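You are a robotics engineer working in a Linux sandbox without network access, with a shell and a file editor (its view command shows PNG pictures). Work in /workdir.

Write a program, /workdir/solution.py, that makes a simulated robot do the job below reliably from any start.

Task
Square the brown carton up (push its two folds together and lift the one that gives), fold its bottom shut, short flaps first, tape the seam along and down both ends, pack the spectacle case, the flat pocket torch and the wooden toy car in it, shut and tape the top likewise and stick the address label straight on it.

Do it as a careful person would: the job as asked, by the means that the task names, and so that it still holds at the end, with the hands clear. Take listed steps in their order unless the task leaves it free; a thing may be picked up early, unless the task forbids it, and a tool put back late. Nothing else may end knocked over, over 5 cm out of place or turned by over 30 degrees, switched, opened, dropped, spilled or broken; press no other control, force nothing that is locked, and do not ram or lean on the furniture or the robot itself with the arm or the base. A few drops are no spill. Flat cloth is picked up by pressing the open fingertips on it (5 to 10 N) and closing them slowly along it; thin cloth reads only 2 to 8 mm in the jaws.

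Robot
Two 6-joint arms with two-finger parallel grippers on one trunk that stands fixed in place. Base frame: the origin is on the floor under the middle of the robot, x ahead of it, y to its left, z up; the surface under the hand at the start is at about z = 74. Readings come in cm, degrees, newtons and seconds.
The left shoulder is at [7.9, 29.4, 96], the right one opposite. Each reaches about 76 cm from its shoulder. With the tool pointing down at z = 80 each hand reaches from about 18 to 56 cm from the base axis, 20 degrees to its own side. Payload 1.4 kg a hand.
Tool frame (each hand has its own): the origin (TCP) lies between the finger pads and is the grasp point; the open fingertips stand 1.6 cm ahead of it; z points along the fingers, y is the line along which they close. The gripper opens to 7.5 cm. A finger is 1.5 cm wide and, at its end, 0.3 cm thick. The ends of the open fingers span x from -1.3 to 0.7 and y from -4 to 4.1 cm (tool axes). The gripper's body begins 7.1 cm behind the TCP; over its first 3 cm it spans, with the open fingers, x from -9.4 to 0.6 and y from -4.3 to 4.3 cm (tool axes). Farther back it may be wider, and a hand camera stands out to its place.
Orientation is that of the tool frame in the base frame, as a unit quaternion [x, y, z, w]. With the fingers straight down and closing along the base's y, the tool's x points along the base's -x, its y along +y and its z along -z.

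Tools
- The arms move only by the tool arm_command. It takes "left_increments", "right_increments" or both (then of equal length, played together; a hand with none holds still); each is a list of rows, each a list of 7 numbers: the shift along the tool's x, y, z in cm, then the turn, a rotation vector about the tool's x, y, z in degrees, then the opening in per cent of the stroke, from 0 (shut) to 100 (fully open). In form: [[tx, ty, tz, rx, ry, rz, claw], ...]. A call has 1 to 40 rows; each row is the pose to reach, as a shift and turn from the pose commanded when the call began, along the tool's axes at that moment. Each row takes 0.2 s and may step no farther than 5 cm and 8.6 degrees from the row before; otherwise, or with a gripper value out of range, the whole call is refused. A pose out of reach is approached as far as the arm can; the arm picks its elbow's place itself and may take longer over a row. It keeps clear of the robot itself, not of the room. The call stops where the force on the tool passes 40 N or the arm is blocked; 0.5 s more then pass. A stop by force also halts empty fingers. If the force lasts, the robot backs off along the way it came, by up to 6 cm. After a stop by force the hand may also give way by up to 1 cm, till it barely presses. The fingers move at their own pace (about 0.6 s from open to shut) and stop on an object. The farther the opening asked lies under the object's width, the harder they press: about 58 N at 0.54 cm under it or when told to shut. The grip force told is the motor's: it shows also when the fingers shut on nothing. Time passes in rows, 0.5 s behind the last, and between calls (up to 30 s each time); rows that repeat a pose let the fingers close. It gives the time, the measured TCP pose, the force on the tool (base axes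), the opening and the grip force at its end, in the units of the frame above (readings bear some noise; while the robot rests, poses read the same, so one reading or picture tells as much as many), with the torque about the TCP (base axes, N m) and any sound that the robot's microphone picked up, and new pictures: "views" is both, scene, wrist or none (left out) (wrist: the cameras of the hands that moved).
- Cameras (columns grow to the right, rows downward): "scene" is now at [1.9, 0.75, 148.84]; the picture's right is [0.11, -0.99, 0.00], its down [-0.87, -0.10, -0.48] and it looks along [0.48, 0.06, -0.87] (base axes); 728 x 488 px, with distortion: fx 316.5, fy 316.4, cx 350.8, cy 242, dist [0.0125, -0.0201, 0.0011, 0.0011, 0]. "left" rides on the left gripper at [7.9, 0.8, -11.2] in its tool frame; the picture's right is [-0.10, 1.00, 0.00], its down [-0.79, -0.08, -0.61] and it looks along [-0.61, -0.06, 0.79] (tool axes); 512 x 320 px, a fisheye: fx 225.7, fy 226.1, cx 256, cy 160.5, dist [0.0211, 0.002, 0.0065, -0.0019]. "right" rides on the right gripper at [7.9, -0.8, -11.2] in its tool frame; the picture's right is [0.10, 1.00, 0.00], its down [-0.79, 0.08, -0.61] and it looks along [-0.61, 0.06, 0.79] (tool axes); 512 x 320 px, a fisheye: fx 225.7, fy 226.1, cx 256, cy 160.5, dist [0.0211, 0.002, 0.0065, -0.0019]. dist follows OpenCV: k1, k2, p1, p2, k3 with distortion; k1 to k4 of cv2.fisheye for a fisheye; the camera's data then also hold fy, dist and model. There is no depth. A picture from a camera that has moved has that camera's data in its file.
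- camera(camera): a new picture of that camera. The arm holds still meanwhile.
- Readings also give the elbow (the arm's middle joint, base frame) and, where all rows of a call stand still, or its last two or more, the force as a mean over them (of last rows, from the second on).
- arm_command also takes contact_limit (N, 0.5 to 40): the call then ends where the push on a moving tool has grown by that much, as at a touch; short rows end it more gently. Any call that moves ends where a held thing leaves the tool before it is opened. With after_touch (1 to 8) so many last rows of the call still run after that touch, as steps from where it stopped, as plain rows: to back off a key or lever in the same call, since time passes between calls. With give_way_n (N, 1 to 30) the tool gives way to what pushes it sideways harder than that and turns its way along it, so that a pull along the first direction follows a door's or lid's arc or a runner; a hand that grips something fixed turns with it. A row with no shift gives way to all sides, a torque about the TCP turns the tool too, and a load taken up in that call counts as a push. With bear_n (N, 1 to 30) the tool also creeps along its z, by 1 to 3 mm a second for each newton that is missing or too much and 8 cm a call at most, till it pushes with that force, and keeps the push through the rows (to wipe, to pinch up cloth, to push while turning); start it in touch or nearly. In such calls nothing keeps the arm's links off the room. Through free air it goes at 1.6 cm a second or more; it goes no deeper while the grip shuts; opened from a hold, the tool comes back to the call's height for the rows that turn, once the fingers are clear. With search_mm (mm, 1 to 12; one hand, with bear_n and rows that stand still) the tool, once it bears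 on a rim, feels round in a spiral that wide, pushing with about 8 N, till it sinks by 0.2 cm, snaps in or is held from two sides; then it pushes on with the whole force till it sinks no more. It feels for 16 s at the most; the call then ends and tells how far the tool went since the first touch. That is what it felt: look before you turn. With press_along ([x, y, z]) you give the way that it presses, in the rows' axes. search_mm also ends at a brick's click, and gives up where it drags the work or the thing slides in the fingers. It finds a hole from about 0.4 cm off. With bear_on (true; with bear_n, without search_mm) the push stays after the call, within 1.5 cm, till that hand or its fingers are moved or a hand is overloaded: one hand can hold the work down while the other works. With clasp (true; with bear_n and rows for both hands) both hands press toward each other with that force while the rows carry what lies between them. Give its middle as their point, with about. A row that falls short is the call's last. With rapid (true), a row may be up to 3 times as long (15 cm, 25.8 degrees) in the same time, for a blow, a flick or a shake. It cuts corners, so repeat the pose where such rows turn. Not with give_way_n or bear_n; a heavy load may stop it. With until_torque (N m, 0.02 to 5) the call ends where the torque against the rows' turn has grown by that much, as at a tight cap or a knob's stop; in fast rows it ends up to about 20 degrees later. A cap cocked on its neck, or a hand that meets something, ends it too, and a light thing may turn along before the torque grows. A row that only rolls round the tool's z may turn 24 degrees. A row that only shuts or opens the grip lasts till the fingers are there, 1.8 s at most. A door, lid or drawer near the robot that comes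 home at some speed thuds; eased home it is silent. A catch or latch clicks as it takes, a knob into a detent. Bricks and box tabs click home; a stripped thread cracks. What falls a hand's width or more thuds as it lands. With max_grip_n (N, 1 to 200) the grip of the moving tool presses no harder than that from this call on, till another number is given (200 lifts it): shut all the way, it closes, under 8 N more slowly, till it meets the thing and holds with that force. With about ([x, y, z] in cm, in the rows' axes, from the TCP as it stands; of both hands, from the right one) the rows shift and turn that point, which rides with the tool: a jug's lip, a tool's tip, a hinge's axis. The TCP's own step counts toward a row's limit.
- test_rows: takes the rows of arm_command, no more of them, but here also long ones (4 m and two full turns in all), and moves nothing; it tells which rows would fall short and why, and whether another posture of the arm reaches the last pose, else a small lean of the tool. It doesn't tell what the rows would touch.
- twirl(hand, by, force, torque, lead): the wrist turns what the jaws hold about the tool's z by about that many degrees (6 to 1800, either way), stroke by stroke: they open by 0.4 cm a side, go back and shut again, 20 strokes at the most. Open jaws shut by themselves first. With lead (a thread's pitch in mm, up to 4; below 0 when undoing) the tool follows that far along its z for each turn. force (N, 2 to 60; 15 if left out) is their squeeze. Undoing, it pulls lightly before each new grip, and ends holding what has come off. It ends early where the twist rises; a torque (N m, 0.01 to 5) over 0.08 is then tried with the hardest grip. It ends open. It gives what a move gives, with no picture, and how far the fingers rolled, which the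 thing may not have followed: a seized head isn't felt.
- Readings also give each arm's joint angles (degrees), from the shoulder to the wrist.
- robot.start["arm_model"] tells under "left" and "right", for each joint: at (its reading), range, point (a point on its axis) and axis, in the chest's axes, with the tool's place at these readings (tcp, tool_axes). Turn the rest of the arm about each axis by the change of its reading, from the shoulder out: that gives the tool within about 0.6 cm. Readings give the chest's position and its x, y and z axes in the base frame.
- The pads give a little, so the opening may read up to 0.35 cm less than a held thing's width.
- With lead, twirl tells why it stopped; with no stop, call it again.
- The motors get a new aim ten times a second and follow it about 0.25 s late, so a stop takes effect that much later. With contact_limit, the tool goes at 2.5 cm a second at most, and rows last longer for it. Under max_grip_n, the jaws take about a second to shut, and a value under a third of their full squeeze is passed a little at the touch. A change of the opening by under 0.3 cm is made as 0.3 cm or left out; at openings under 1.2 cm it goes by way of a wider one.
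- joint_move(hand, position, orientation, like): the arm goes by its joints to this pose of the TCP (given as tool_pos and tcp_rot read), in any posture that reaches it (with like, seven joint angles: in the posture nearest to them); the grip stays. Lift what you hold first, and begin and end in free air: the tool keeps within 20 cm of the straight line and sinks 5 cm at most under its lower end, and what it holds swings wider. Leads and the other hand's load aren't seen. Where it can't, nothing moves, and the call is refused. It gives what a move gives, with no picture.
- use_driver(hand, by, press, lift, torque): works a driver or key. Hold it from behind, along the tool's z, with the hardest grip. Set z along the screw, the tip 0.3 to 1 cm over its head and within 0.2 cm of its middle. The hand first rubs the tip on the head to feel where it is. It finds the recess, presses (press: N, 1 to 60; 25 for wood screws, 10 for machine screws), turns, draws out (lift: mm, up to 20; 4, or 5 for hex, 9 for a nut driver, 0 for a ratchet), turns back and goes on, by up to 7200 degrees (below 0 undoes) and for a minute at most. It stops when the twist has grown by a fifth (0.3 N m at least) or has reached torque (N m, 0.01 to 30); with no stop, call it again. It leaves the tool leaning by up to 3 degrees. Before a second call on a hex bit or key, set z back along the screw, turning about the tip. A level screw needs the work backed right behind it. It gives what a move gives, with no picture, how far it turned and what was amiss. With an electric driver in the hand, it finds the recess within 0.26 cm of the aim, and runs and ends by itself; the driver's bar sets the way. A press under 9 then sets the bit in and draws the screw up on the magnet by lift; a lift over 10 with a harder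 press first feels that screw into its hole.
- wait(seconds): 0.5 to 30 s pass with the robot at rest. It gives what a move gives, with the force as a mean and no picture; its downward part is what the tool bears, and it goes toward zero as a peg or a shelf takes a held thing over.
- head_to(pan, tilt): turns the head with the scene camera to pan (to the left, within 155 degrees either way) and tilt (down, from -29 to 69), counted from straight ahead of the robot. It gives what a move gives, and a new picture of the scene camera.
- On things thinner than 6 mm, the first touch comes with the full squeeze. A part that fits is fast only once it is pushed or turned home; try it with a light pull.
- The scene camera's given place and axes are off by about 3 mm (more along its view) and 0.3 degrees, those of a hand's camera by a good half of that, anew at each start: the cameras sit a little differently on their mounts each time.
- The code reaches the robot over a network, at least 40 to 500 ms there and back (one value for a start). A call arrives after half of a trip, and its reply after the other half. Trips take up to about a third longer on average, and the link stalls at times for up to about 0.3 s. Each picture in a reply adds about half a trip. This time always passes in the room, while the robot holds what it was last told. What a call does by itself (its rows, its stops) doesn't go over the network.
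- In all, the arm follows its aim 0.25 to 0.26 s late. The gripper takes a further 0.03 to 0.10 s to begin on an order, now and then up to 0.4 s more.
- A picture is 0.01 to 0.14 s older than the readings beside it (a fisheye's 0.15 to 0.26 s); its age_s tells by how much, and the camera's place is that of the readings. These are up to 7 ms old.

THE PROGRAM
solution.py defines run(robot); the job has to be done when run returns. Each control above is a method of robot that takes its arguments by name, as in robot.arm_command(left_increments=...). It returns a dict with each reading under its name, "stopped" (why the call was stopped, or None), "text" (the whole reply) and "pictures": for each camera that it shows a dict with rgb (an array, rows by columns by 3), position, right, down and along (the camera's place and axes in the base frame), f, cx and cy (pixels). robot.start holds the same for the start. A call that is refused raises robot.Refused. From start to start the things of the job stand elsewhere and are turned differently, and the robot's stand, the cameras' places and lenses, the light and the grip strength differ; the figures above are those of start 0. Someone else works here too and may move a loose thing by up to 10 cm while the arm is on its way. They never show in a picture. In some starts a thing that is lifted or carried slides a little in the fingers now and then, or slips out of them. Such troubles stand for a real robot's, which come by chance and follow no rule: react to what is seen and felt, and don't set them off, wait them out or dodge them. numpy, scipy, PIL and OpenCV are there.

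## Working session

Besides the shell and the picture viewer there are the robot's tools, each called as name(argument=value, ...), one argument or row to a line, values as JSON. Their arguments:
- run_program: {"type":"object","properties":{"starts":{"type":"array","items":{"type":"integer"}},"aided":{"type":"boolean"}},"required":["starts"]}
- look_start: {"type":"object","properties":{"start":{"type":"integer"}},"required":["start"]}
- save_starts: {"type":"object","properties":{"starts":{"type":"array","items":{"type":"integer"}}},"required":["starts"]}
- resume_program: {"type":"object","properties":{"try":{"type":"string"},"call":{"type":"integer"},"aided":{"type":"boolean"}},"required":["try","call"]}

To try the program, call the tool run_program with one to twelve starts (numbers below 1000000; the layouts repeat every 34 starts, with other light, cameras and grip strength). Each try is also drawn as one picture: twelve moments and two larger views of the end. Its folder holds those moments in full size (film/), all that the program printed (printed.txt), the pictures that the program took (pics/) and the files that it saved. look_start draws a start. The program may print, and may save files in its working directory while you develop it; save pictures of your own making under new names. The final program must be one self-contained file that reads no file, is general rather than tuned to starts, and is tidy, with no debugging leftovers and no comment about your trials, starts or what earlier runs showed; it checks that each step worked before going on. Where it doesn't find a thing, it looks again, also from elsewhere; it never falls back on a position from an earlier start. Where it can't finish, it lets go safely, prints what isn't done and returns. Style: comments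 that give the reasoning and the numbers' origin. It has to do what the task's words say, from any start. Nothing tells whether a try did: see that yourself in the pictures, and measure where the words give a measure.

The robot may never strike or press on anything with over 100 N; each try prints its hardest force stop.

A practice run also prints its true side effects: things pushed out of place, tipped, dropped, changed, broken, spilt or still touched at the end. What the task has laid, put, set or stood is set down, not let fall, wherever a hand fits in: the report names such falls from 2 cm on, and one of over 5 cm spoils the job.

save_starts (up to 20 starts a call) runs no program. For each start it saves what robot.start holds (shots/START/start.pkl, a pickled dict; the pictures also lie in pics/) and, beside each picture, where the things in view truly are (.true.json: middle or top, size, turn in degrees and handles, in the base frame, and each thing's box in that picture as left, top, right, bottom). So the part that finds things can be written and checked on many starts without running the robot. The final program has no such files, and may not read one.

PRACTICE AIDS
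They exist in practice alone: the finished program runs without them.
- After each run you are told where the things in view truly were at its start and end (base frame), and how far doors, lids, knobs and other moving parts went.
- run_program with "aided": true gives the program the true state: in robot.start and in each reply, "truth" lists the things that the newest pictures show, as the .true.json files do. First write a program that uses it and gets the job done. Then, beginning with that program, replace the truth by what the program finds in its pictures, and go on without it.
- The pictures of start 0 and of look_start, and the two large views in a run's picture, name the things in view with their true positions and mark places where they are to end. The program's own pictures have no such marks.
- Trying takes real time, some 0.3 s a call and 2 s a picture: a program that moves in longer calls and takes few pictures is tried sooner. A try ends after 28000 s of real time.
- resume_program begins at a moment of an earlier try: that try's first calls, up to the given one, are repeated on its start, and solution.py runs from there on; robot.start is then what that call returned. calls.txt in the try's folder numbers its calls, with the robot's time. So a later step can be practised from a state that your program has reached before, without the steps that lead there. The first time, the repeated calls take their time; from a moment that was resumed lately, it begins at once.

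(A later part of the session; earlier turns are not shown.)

run_program(
  starts=[16,17,18,19,20,21,22,23,24],
  aided=true,
)

```text
start 16: the program ran to its end; ended at 12 s after 4 calls; force stops 0; side effects: none; picture: runs/042_start16/film.png
truly, at the start (base frame, cm): brown carton middle [55.1, -23.1, 74.2], turned -103.0 degrees; spectacle case middle [53.8, 17.9, 75.7], turned -160.0 degrees; brown carton inside top [50.8, -22.1, 82.3], turned -103.0 degrees; flat pocket torch middle [59.7, 0.1, 75.5], turned -79.0 degrees; wooden toy car middle [46.6, -2.5, 75.9], turned -172.0 degrees; address label middle [75.8, -6.2, 81.5], turned -89.0 degrees; brown carton front bottom flap middle [46.2, -21.1, 74.2], turned to 0.0 degrees (shut 90.0, open 0.0); brown carton left bottom flap middle [47.2, -18.2, 74.8], turned to 0.0 degrees (shut 90.0, open 0.0); brown carton back bottom flap middle [42.7, -36.7, 75.1], turned to 0.0 degrees (shut 90.0, open 0.0); brown carton left wall middle [55.8, -20.1, 74.8], turned to 2.0 degrees (shut 90.0, open 0.0); brown carton right bottom flap middle [42.5, -39.7, 74.5], turned to -0.0 degrees (shut 90.0, open 0.0); brown carton back wall middle [51.6, -38.7, 75.1], turned to 178.0 degrees (shut 90.0, open 0.0); brown carton left top flap middle [64.3, -22.0, 74.8], turned to 0.0 degrees (shut 90.0, open 0.0); brown carton front top flap middle [64.0, -25.1, 74.2], turned to 0.0 degrees (shut 90.0, open 0.0); brown carton back top flap middle [60.6, -40.7, 75.1], turned to 0.0 degrees (shut 90.0, open 0.0)
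truly, at the end (base frame, cm): brown carton middle [55.1, -23.1, 74.2], turned -103.0 degrees; spectacle case middle [53.8, 17.9, 75.7], turned -160.0 degrees; brown carton inside top [50.8, -22.1, 82.3], turned -103.0 degrees; flat pocket torch middle [59.7, 0.1, 75.5], turned -79.0 degrees; wooden toy car middle [46.6, -2.5, 75.9], turned -172.0 degrees; address label middle [75.8, -6.2, 81.5], turned -89.0 degrees
truly, parts that move: brown carton front bottom flap turns from 90 (shut) to 0 (open) degrees: 0 at the start, 0 to 0 on the way, 0 at the end; brown carton left bottom flap turns from 90 (shut) to 0 (open) degrees: 0 at the start, 0 to 0 on the way, 0 at the end; brown carton back bottom flap turns from 90 (shut) to 0 (open) degrees: 0 at the start, 0 to 0 on the way, 0 at the end; brown carton left wall turns from 90 (shut) to 0 (open) degrees: 2 at the start, 2 to 2 on the way, 2 at the end; brown carton right bottom flap turns from 90 (shut) to 0 (open) degrees: -0 at the start, -0 to -0 on the way, -0 at the end; brown carton back wall turns from 90 (shut) to 0 (open) degrees: 178 at the start, 178 to 178 on the way, 178 at the end; brown carton left top flap turns from 90 (shut) to 0 (open) degrees: 0 at the start, 0 to 0 on the way, 0 at the end; brown carton front top flap turns from 90 (shut) to 0 (open) degrees: 0 at the start, 0 to 0 on the way, 0 at the end

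start 17: the program ran to its end; ended at 11 s after 4 calls; force stops 0; side effects: none; picture: runs/042_start17/film.png
truly, at the start (base frame, cm): brown carton middle [38.9, -14.5, 74.2], turned -73.0 degrees; spectacle case middle [38.2, 25.8, 75.7], turned -132.0 degrees; brown carton inside top [34.6, -15.8, 82.3], turned -73.0 degrees; flat pocket torch middle [45.1, 8.0, 75.5], turned 57.0 degrees; wooden toy car middle [31.4, 5.1, 75.9], turned -76.0 degrees; address label middle [54.1, 25.2, 81.5], turned -127.0 degrees; brown carton left bottom flap middle [29.6, -14.2, 74.8], turned to 0.0 degrees (shut 90.0, open 0.0); brown carton front bottom flap middle [30.1, -17.2, 74.2], turned to 0.0 degrees (shut 90.0, open 0.0); brown carton left wall middle [38.0, -11.6, 74.8], turned to 2.0 degrees (shut 90.0, open 0.0); brown carton left top flap middle [46.4, -9.1, 74.8], turned to 0.0 degrees (shut 90.0, open 0.0); brown carton front top flap middle [47.6, -11.9, 74.2], turned to 0.0 degrees (shut 90.0, open 0.0); brown carton back bottom flap middle [34.7, -32.5, 75.1], turned to 0.0 degrees (shut 90.0, open 0.0); brown carton back wall middle [43.5, -29.8, 75.1], turned to 178.0 degrees (shut 90.0, open 0.0); brown carton back top flap middle [52.2, -27.2, 75.1], turned to 0.0 degrees (shut 90.0, open 0.0); label feeder middle [56.1, 23.6, 77.7], turned -127.0 degrees; blue tape gun middle [42.6, -52.7, 76.9], turned 10.0 degrees
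truly, at the end (base frame, cm): brown carton middle [38.9, -14.5, 74.2], turned -73.0 degrees; spectacle case middle [38.2, 25.8, 75.7], turned -132.0 degrees; flat pocket torch middle [45.1, 8.0, 75.5], turned 57.0 degrees; wooden toy car middle [31.4, 5.1, 75.9], turned -76.0 degrees; address label middle [54.1, 25.2, 81.5], turned -127.0 degrees; brown carton right bottom flap middle [36.0, -35.2, 74.5], turned to -0.0 degrees (shut 90.0, open 0.0); brown carton back bottom flap middle [34.7, -32.5, 75.1], turned to 0.0 degrees (shut 90.0, open 0.0); blue tape gun middle [42.6, -52.7, 76.9], turned 10.0 degrees
truly, parts that move: brown carton left bottom flap turns from 90 (shut) to 0 (open) degrees: 0 at the start, 0 to 0 on the way, 0 at the end; brown carton front bottom flap turns from 90 (shut) to 0 (open) degrees: 0 at the start, 0 to 0 on the way, 0 at the end; brown carton left wall turns from 90 (shut) to 0 (open) degrees: 2 at the start, 2 to 2 on the way, 2 at the end; brown carton left top flap turns from 90 (shut) to 0 (open) degrees: 0 at the start, 0 to 0 on the way, 0 at the end; brown carton front top flap turns from 90 (shut) to 0 (open) degrees: 0 at the start, 0 to 0 on the way, 0 at the end; brown carton back bottom flap turns from 90 (shut) to 0 (open) degrees: 0 at the start, 0 to 0 on the way, 0 at the end; brown carton back wall turns from 90 (shut) to 0 (open) degrees: 178 at the start, 178 to 178 on the way, 178 at the end; brown carton back top flap turns from 90 (shut) to 0 (open) degrees: 0 at the start, 0 to 0 on the way, 0 at the end

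start 18: the program ran to its end; ended at 12 s after 4 calls; force stops 0; side effects: none; picture: runs/042_start18/film.png
truly, at the start (base frame, cm): spectacle case middle [55.4, 18.2, 75.7], turned 170.0 degrees; brown carton inside top [47.5, -17.6, 82.3], turned -79.0 degrees; flat pocket torch middle [50.6, 5.7, 75.5], turned 97.0 degrees; wooden toy car middle [38.0, 15.9, 75.9], turned 63.0 degrees; address label middle [73.9, 8.9, 81.5], turned -121.0 degrees; brown carton left bottom flap middle [42.7, -15.5, 74.8], turned to 0.0 degrees (shut 90.0, open 0.0); brown carton front bottom flap middle [42.9, -18.5, 74.2], turned to 0.0 degrees (shut 90.0, open 0.0); brown carton left wall middle [51.3, -13.8, 74.8], turned to 2.0 degrees (shut 90.0, open 0.0); brown carton back bottom flap middle [45.8, -34.2, 75.1], turned to 0.0 degrees (shut 90.0, open 0.0); brown carton left top flap middle [59.9, -12.2, 74.8], turned to 0.0 degrees (shut 90.0, open 0.0); brown carton back wall middle [54.8, -32.5, 75.1], turned to 178.0 degrees (shut 90.0, open 0.0); brown carton back top flap middle [63.8, -30.8, 75.1], turned to 0.0 degrees (shut 90.0, open 0.0)
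truly, at the end (base frame, cm): spectacle case middle [55.4, 18.2, 75.7], turned 170.0 degrees; brown carton inside top [47.5, -17.6, 82.3], turned -79.0 degrees; flat pocket torch middle [50.6, 5.7, 75.5], turned 97.0 degrees; wooden toy car middle [38.0, 15.9, 75.9], turned 63.0 degrees; address label middle [73.9, 8.9, 81.5], turned -121.0 degrees
truly, parts that move: brown carton left bottom flap turns from 90 (shut) to 0 (open) degrees: 0 at the start, 0 to 0 on the way, 0 at the end; brown carton front bottom flap turns from 90 (shut) to 0 (open) degrees: 0 at the start, 0 to 0 on the way, 0 at the end; brown carton left wall turns from 90 (shut) to 0 (open) degrees: 2 at the start, 2 to 2 on the way, 2 at the end; brown carton back bottom flap turns from 90 (shut) to 0 (open) degrees: 0 at the start, 0 to 0 on the way, 0 at the end; brown carton left top flap turns from 90 (shut) to 0 (open) degrees: 0 at the start, 0 to 0 on the way, 0 at the end; brown carton back wall turns from 90 (shut) to 0 (open) degrees: 178 at the start, 178 to 178 on the way, 178 at the end; brown carton back top flap turns from 90 (shut) to 0 (open) degrees: 0 at the start, 0 to 0 on the way, 0 at the end

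start 19: the program ran to its end; ended at 11 s after 4 calls; force stops 0; side effects: none; picture: runs/042_start19/film.png
truly, at the start (base frame, cm): brown carton middle [41.9, -10.3, 74.2], turned -64.0 degrees; spectacle case middle [46.7, 39.5, 75.7], turned 26.0 degrees; brown carton inside top [37.9, -12.3, 82.3], turned -64.0 degrees; flat pocket torch middle [44.6, 9.3, 75.5], turned -173.0 degrees; wooden toy car middle [47.4, 21.2, 75.9], turned 9.0 degrees; address label middle [63.9, 18.1, 81.5], turned -112.0 degrees; brown carton left bottom flap middle [32.8, -11.5, 74.8], turned to 0.0 degrees (shut 90.0, open 0.0); brown carton front bottom flap middle [33.7, -14.3, 74.2], turned to 0.0 degrees (shut 90.0, open 0.0); brown carton left wall middle [40.6, -7.6, 74.8], turned to 2.0 degrees (shut 90.0, open 0.0); brown carton back bottom flap middle [40.8, -28.7, 75.1], turned to 0.0 degrees (shut 90.0, open 0.0); brown carton left top flap middle [48.4, -3.7, 74.8], turned to 0.0 degrees (shut 90.0, open 0.0); brown carton back wall middle [49.0, -24.6, 75.1], turned to 178.0 degrees (shut 90.0, open 0.0); brown carton front top flap middle [50.1, -6.2, 74.2], turned to 0.0 degrees (shut 90.0, open 0.0); brown carton back top flap middle [57.2, -20.6, 75.1], turned to 0.0 degrees (shut 90.0, open 0.0); label feeder middle [66.3, 17.2, 77.7], turned -112.0 degrees
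truly, at the end (base frame, cm): brown carton middle [41.9, -10.3, 74.2], turned -64.0 degrees; spectacle case middle [46.7, 39.5, 75.7], turned 26.0 degrees; brown carton inside top [37.9, -12.3, 82.3], turned -64.0 degrees; flat pocket torch middle [44.6, 9.3, 75.5], turned -173.0 degrees; wooden toy car middle [47.4, 21.2, 75.9], turned 9.0 degrees; address label middle [63.9, 18.1, 81.5], turned -112.0 degrees
truly, parts that move: brown carton left bottom flap turns from 90 (shut) to 0 (open) degrees: 0 at the start, 0 to 0 on the way, 0 at the end; brown carton front bottom flap turns from 90 (shut) to 0 (open) degrees: 0 at the start, 0 to 0 on the way, 0 at the end; brown carton left wall turns from 90 (shut) to 0 (open) degrees: 2 at the start, 2 to 2 on the way, 2 at the end; brown carton back bottom flap turns from 90 (shut) to 0 (open) degrees: 0 at the start, 0 to 0 on the way, 0 at the end; brown carton left top flap turns from 90 (shut) to 0 (open) degrees: 0 at the start, 0 to 0 on the way, 0 at the end; brown carton back wall turns from 90 (shut) to 0 (open) degrees: 178 at the start, 178 to 178 on the way, 178 at the end; brown carton front top flap turns from 90 (shut) to 0 (open) degrees: 0 at the start, 0 to 0 on the way, 0 at the end; brown carton back top flap turns from 90 (shut) to 0 (open) degrees: 0 at the start, 0 to 0 on the way, 0 at the end

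start 20: the program ran to its end; ended at 12 s after 4 calls; force stops 0; side effects: none; picture: runs/042_start20/film.png
truly, at the start (base frame, cm): brown carton middle [47.2, -10.7, 74.2], turned -68.0 degrees; spectacle case middle [44.3, 32.7, 75.7], turned 171.0 degrees; brown carton inside top [43.0, -12.4, 82.3], turned -68.0 degrees; flat pocket torch middle [54.4, 11.1, 75.5], turned 144.0 degrees; wooden toy car middle [40.5, 12.3, 75.9], turned 93.0 degrees; address label middle [67.2, 21.6, 81.5], turned -82.0 degrees; brown carton left bottom flap middle [37.9, -11.2, 74.8], turned to 0.0 degrees (shut 90.0, open 0.0); brown carton front bottom flap middle [38.7, -14.2, 74.2], turned to 0.0 degrees (shut 90.0, open 0.0); brown carton left wall middle [46.0, -7.9, 74.8], turned to 2.0 degrees (shut 90.0, open 0.0); brown carton back bottom flap middle [44.8, -28.9, 75.1], turned to 0.0 degrees (shut 90.0, open 0.0); brown carton left top flap middle [54.1, -4.6, 74.8], turned to 0.0 degrees (shut 90.0, open 0.0); brown carton front top flap middle [55.6, -7.2, 74.2], turned to 0.0 degrees (shut 90.0, open 0.0); brown carton back wall middle [53.3, -25.5, 75.1], turned to 178.0 degrees (shut 90.0, open 0.0); brown carton back top flap middle [61.7, -22.0, 75.1], turned to 0.0 degrees (shut 90.0, open 0.0)
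truly, at the end (base frame, cm): brown carton middle [47.2, -10.7, 74.2], turned -68.0 degrees; spectacle case middle [44.3, 32.7, 75.7], turned 171.0 degrees; brown carton inside top [43.0, -12.4, 82.3], turned -68.0 degrees; flat pocket torch middle [54.4, 11.1, 75.5], turned 144.0 degrees; wooden toy car middle [40.5, 12.3, 75.9], turned 93.0 degrees
truly, parts that move: brown carton left bottom flap turns from 90 (shut) to 0 (open) degrees: 0 at the start, 0 to 0 on the way, 0 at the end; brown carton front bottom flap turns from 90 (shut) to 0 (open) degrees: 0 at the start, 0 to 0 on the way, 0 at the end; brown carton left wall turns from 90 (shut) to 0 (open) degrees: 2 at the start, 2 to 2 on the way, 2 at the end; brown carton back bottom flap turns from 90 (shut) to 0 (open) degrees: 0 at the start, 0 to 0 on the way, 0 at the end; brown carton left top flap turns from 90 (shut) to 0 (open) degrees: 0 at the start, 0 to 0 on the way, 0 at the end; brown carton front top flap turns from 90 (shut) to 0 (open) degrees: 0 at the start, 0 to 0 on the way, 0 at the end; brown carton back wall turns from 90 (shut) to 0 (open) degrees: 178 at the start, 178 to 178 on the way, 178 at the end; brown carton back top flap turns from 90 (shut) to 0 (open) degrees: 0 at the start, 0 to 0 on the way, 0 at the end

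start 21: the program ran to its end; ended at 12 s after 4 calls; force stops 0; side effects: none; picture: runs/042_start21/film.png
truly, at the start (base frame, cm): spectacle case middle [28.2, 22.8, 75.7], turned -72.0 degrees; brown carton inside top [42.9, -10.4, 82.3], turned -129.0 degrees; flat pocket torch middle [40.8, 9.3, 75.5], turned -150.0 degrees; wooden toy car middle [39.9, 26.8, 75.9], turned -158.0 degrees; address label middle [56.1, 20.5, 81.5], turned -95.0 degrees; label feeder middle [58.6, 20.2, 77.7], turned -95.0 degrees; brown carton back bottom flap middle [29.1, -19.8, 75.1], turned to 0.0 degrees (shut 90.0, open 0.0); brown carton right bottom flap middle [27.5, -22.4, 74.5], turned to -0.0 degrees (shut 90.0, open 0.0); brown carton front bottom flap middle [39.3, -7.4, 74.2], turned to 0.0 degrees (shut 90.0, open 0.0); brown carton left bottom flap middle [41.5, -5.4, 74.8], turned to 0.0 degrees (shut 90.0, open 0.0); brown carton back wall middle [36.2, -25.6, 75.1], turned to 178.0 degrees (shut 90.0, open 0.0); brown carton left wall middle [48.2, -10.9, 74.8], turned to 2.0 degrees (shut 90.0, open 0.0); brown carton back top flap middle [43.2, -31.4, 75.1], turned to 0.0 degrees (shut 90.0, open 0.0); brown carton front top flap middle [53.4, -19.0, 74.2], turned to 0.0 degrees (shut 90.0, open 0.0); brown carton left top flap middle [55.0, -16.5, 74.8], turned to 0.0 degrees (shut 90.0, open 0.0)
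truly, at the end (base frame, cm): spectacle case middle [28.2, 22.8, 75.7], turned -72.0 degrees; brown carton inside top [42.9, -10.4, 82.3], turned -129.0 degrees; flat pocket torch middle [40.8, 9.3, 75.5], turned -150.0 degrees; wooden toy car middle [39.9, 26.8, 75.9], turned -158.0 degrees; address label middle [56.1, 20.5, 81.5], turned -95.0 degrees; blue tape gun middle [40.1, -53.6, 76.9], turned 19.0 degrees
truly, parts that move: brown carton back bottom flap turns from 90 (shut) to 0 (open) degrees: 0 at the start, 0 to 0 on the way, 0 at the end; brown carton right bottom flap turns from 90 (shut) to 0 (open) degrees: -0 at the start, -0 to -0 on the way, -0 at the end; brown carton front bottom flap turns from 90 (shut) to 0 (open) degrees: 0 at the start, 0 to 0 on the way, 0 at the end; brown carton left bottom flap turns from 90 (shut) to 0 (open) degrees: 0 at the start, 0 to 0 on the way, 0 at the end; brown carton back wall turns from 90 (shut) to 0 (open) degrees: 178 at the start, 178 to 178 on the way, 178 at the end; brown carton left wall turns from 90 (shut) to 0 (open) degrees: 2 at the start, 2 to 2 on the way, 2 at the end; brown carton back top flap turns from 90 (shut) to 0 (open) degrees: 0 at the start, 0 to 0 on the way, 0 at the end; brown carton front top flap turns from 90 (shut) to 0 (open) degrees: 0 at the start, 0 to 0 on the way, 0 at the end

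start 22: the program ran to its end; ended at 13 s after 4 calls; force stops 0; side effects: none; picture: runs/042_start22/film.png
truly, at the start (base frame, cm): brown carton middle [35.2, -26.7, 74.2], turned -87.0 degrees; spectacle case middle [49.2, 10.9, 75.7], turned 88.0 degrees; brown carton inside top [30.7, -27.0, 82.3], turned -87.0 degrees; flat pocket torch middle [44.0, -3.9, 75.5], turned -33.0 degrees; wooden toy car middle [30.1, 5.4, 75.9], turned 115.0 degrees; address label middle [60.7, -11.5, 81.5], turned -64.0 degrees; brown carton left bottom flap middle [26.3, -24.2, 74.8], turned to 0.0 degrees (shut 90.0, open 0.0); brown carton front bottom flap middle [26.1, -27.3, 74.2], turned to 0.0 degrees (shut 90.0, open 0.0); brown carton left wall middle [35.0, -23.7, 74.8], turned to 2.0 degrees (shut 90.0, open 0.0); brown carton left top flap middle [43.7, -23.2, 74.8], turned to 0.0 degrees (shut 90.0, open 0.0); brown carton back bottom flap middle [27.0, -43.2, 75.1], turned to 0.0 degrees (shut 90.0, open 0.0); brown carton front top flap middle [44.3, -26.2, 74.2], turned to 0.0 degrees (shut 90.0, open 0.0); brown carton back wall middle [36.1, -42.7, 75.1], turned to 178.0 degrees (shut 90.0, open 0.0); brown carton back top flap middle [45.2, -42.1, 75.1], turned to 0.0 degrees (shut 90.0, open 0.0); label feeder middle [63.0, -10.3, 77.7], turned -64.0 degrees
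truly, at the end (base frame, cm): brown carton middle [35.2, -26.7, 74.2], turned -87.0 degrees; spectacle case middle [49.2, 10.9, 75.7], turned 88.0 degrees; flat pocket torch middle [44.0, -3.9, 75.5], turned -33.0 degrees; wooden toy car middle [30.1, 5.4, 75.9], turned 115.0 degrees; address label middle [60.7, -11.5, 81.5], turned -64.0 degrees; brown carton back bottom flap middle [27.0, -43.2, 75.1], turned to 0.0 degrees (shut 90.0, open 0.0); brown carton back wall middle [36.1, -42.7, 75.1], turned to 178.0 degrees (shut 90.0, open 0.0); brown carton front bottom flap middle [26.1, -27.3, 74.2], turned to 0.0 degrees (shut 90.0, open 0.0); brown carton left bottom flap middle [26.3, -24.2, 74.8], turned to 0.0 degrees (shut 90.0, open 0.0)
truly, parts that move: brown carton left bottom flap turns from 90 (shut) to 0 (open) degrees: 0 at the start, 0 to 0 on the way, 0 at the end; brown carton front bottom flap turns from 90 (shut) to 0 (open) degrees: 0 at the start, 0 to 0 on the way, 0 at the end; brown carton left wall turns from 90 (shut) to 0 (open) degrees: 2 at the start, 2 to 2 on the way, 2 at the end; brown carton left top flap turns from 90 (shut) to 0 (open) degrees: 0 at the start, 0 to 0 on the way, 0 at the end; brown carton back bottom flap turns from 90 (shut) to 0 (open) degrees: 0 at the start, 0 to 0 on the way, 0 at the end; brown carton front top flap turns from 90 (shut) to 0 (open) degrees: 0 at the start, 0 to 0 on the way, 0 at the end; brown carton back wall turns from 90 (shut) to 0 (open) degrees: 178 at the start, 178 to 178 on the way, 178 at the end; brown carton back top flap turns from 90 (shut) to 0 (open) degrees: 0 at the start, 0 to 0 on the way, 0 at the end

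start 23: the program ran to its end; ended at 10 s after 4 calls; force stops 0; side effects: none; picture: runs/042_start23/film.png
truly, at the start (base frame, cm): brown carton middle [39.7, -27.8, 74.2], turned -85.0 degrees; spectacle case middle [59.0, 21.7, 75.7], turned -54.0 degrees; brown carton inside top [35.2, -28.2, 82.3], turned -85.0 degrees; flat pocket torch middle [46.6, -4.3, 75.5], turned 73.0 degrees; wooden toy car middle [50.8, 8.7, 75.9], turned -3.0 degrees; address label middle [63.7, -2.4, 81.5], turned -104.0 degrees; brown carton left bottom flap middle [30.7, -25.6, 74.8], turned to 0.0 degrees (shut 90.0, open 0.0); brown carton front bottom flap middle [30.6, -28.6, 74.2], turned to 0.0 degrees (shut 90.0, open 0.0); brown carton left wall middle [39.4, -24.8, 74.8], turned to 2.0 degrees (shut 90.0, open 0.0); brown carton left top flap middle [48.1, -24.1, 74.8], turned to 0.0 degrees (shut 90.0, open 0.0); brown carton front top flap middle [48.8, -27.1, 74.2], turned to 0.0 degrees (shut 90.0, open 0.0); brown carton back bottom flap middle [31.9, -44.5, 75.1], turned to 0.0 degrees (shut 90.0, open 0.0); brown carton back wall middle [41.0, -43.8, 75.1], turned to 178.0 degrees (shut 90.0, open 0.0); brown carton back top flap middle [50.1, -43.0, 75.1], turned to 0.0 degrees (shut 90.0, open 0.0)
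truly, at the end (base frame, cm): brown carton middle [39.7, -27.8, 74.2], turned -85.0 degrees; spectacle case middle [59.0, 21.7, 75.7], turned -54.0 degrees; brown carton inside top [35.2, -28.2, 82.3], turned -85.0 degrees; flat pocket torch middle [46.6, -4.3, 75.5], turned 73.0 degrees; wooden toy car middle [50.8, 8.7, 75.9], turned -3.0 degrees; address label middle [63.7, -2.4, 81.5], turned -104.0 degrees; brown carton back bottom flap middle [31.9, -44.5, 75.1], turned to 0.0 degrees (shut 90.0, open 0.0); brown carton right bottom flap middle [32.6, -47.5, 74.5], turned to -0.0 degrees (shut 90.0, open 0.0)
truly, parts that move: brown carton left bottom flap turns from 90 (shut) to 0 (open) degrees: 0 at the start, 0 to 0 on the way, 0 at the end; brown carton front bottom flap turns from 90 (shut) to 0 (open) degrees: 0 at the start, 0 to 0 on the way, 0 at the end; brown carton left wall turns from 90 (shut) to 0 (open) degrees: 2 at the start, 2 to 2 on the way, 2 at the end; brown carton left top flap turns from 90 (shut) to 0 (open) degrees: 0 at the start, 0 to 0 on the way, 0 at the end; brown carton front top flap turns from 90 (shut) to 0 (open) degrees: 0 at the start, 0 to 0 on the way, 0 at the end; brown carton back bottom flap turns from 90 (shut) to 0 (open) degrees: 0 at the start, 0 to 0 on the way, 0 at the end; brown carton back wall turns from 90 (shut) to 0 (open) degrees: 178 at the start, 178 to 178 on the way, 178 at the end; brown carton back top flap turns from 90 (shut) to 0 (open) degrees: 0 at the start, 0 to 0 on the way, 0 at the end

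start 24: the program ran to its end; ended at 11 s after 4 calls; force stops 0; side effects: none; picture: runs/042_start24/film.png
truly, at the start (base frame, cm): brown carton middle [52.0, -17.0, 74.2], turned -90.0 degrees; spectacle case middle [55.7, 23.6, 75.7], turned -130.0 degrees; brown carton inside top [47.5, -17.0, 82.3], turned -90.0 degrees; flat pocket torch middle [56.4, 1.4, 75.5], turned -152.0 degrees; wooden toy car middle [37.8, 12.6, 75.9], turned 51.0 degrees; address label middle [71.5, 8.0, 81.5], turned -90.0 degrees; brown carton left bottom flap middle [43.3, -14.0, 74.8], turned to 0.0 degrees (shut 90.0, open 0.0); brown carton front bottom flap middle [42.9, -17.0, 74.2], turned to 0.0 degrees (shut 90.0, open 0.0); brown carton left wall middle [52.0, -14.0, 74.8], turned to 2.0 degrees (shut 90.0, open 0.0); brown carton back bottom flap middle [42.9, -33.0, 75.1], turned to 0.0 degrees (shut 90.0, open 0.0); brown carton back wall middle [52.0, -33.0, 75.1], turned to 178.0 degrees (shut 90.0, open 0.0); brown carton left top flap middle [60.7, -14.0, 74.8], turned to 0.0 degrees (shut 90.0, open 0.0); brown carton front top flap middle [61.1, -17.0, 74.2], turned to 0.0 degrees (shut 90.0, open 0.0); brown carton back top flap middle [61.1, -33.0, 75.1], turned to 0.0 degrees (shut 90.0, open 0.0)
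truly, at the end (base frame, cm): brown carton middle [52.0, -17.0, 74.2], turned -90.0 degrees; brown carton inside top [47.5, -17.0, 82.3], turned -90.0 degrees; flat pocket torch middle [56.4, 1.4, 75.5], turned -152.0 degrees; wooden toy car middle [37.8, 12.6, 75.9], turned 51.0 degrees; address label middle [71.5, 8.0, 81.5], turned -90.0 degrees
truly, parts that move: brown carton left bottom flap turns from 90 (shut) to 0 (open) degrees: 0 at the start, 0 to 0 on the way, 0 at the end; brown carton front bottom flap turns from 90 (shut) to 0 (open) degrees: 0 at the start, 0 to 0 on the way, 0 at the end; brown carton left wall turns from 90 (shut) to 0 (open) degrees: 2 at the start, 2 to 2 on the way, 2 at the end; brown carton back bottom flap turns from 90 (shut) to 0 (open) degrees: 0 at the start, 0 to 0 on the way, 0 at the end; brown carton back wall turns from 90 (shut) to 0 (open) degrees: 178 at the start, 178 to 178 on the way, 178 at the end; brown carton left top flap turns from 90 (shut) to 0 (open) degrees: 0 at the start, 0 to 0 on the way, 0 at the end; brown carton front top flap turns from 90 (shut) to 0 (open) degrees: 0 at the start, 0 to 0 on the way, 0 at the end; brown carton back top flap turns from 90 (shut) to 0 (open) degrees: 0 at the start, 0 to 0 on the way, 0 at the end
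```

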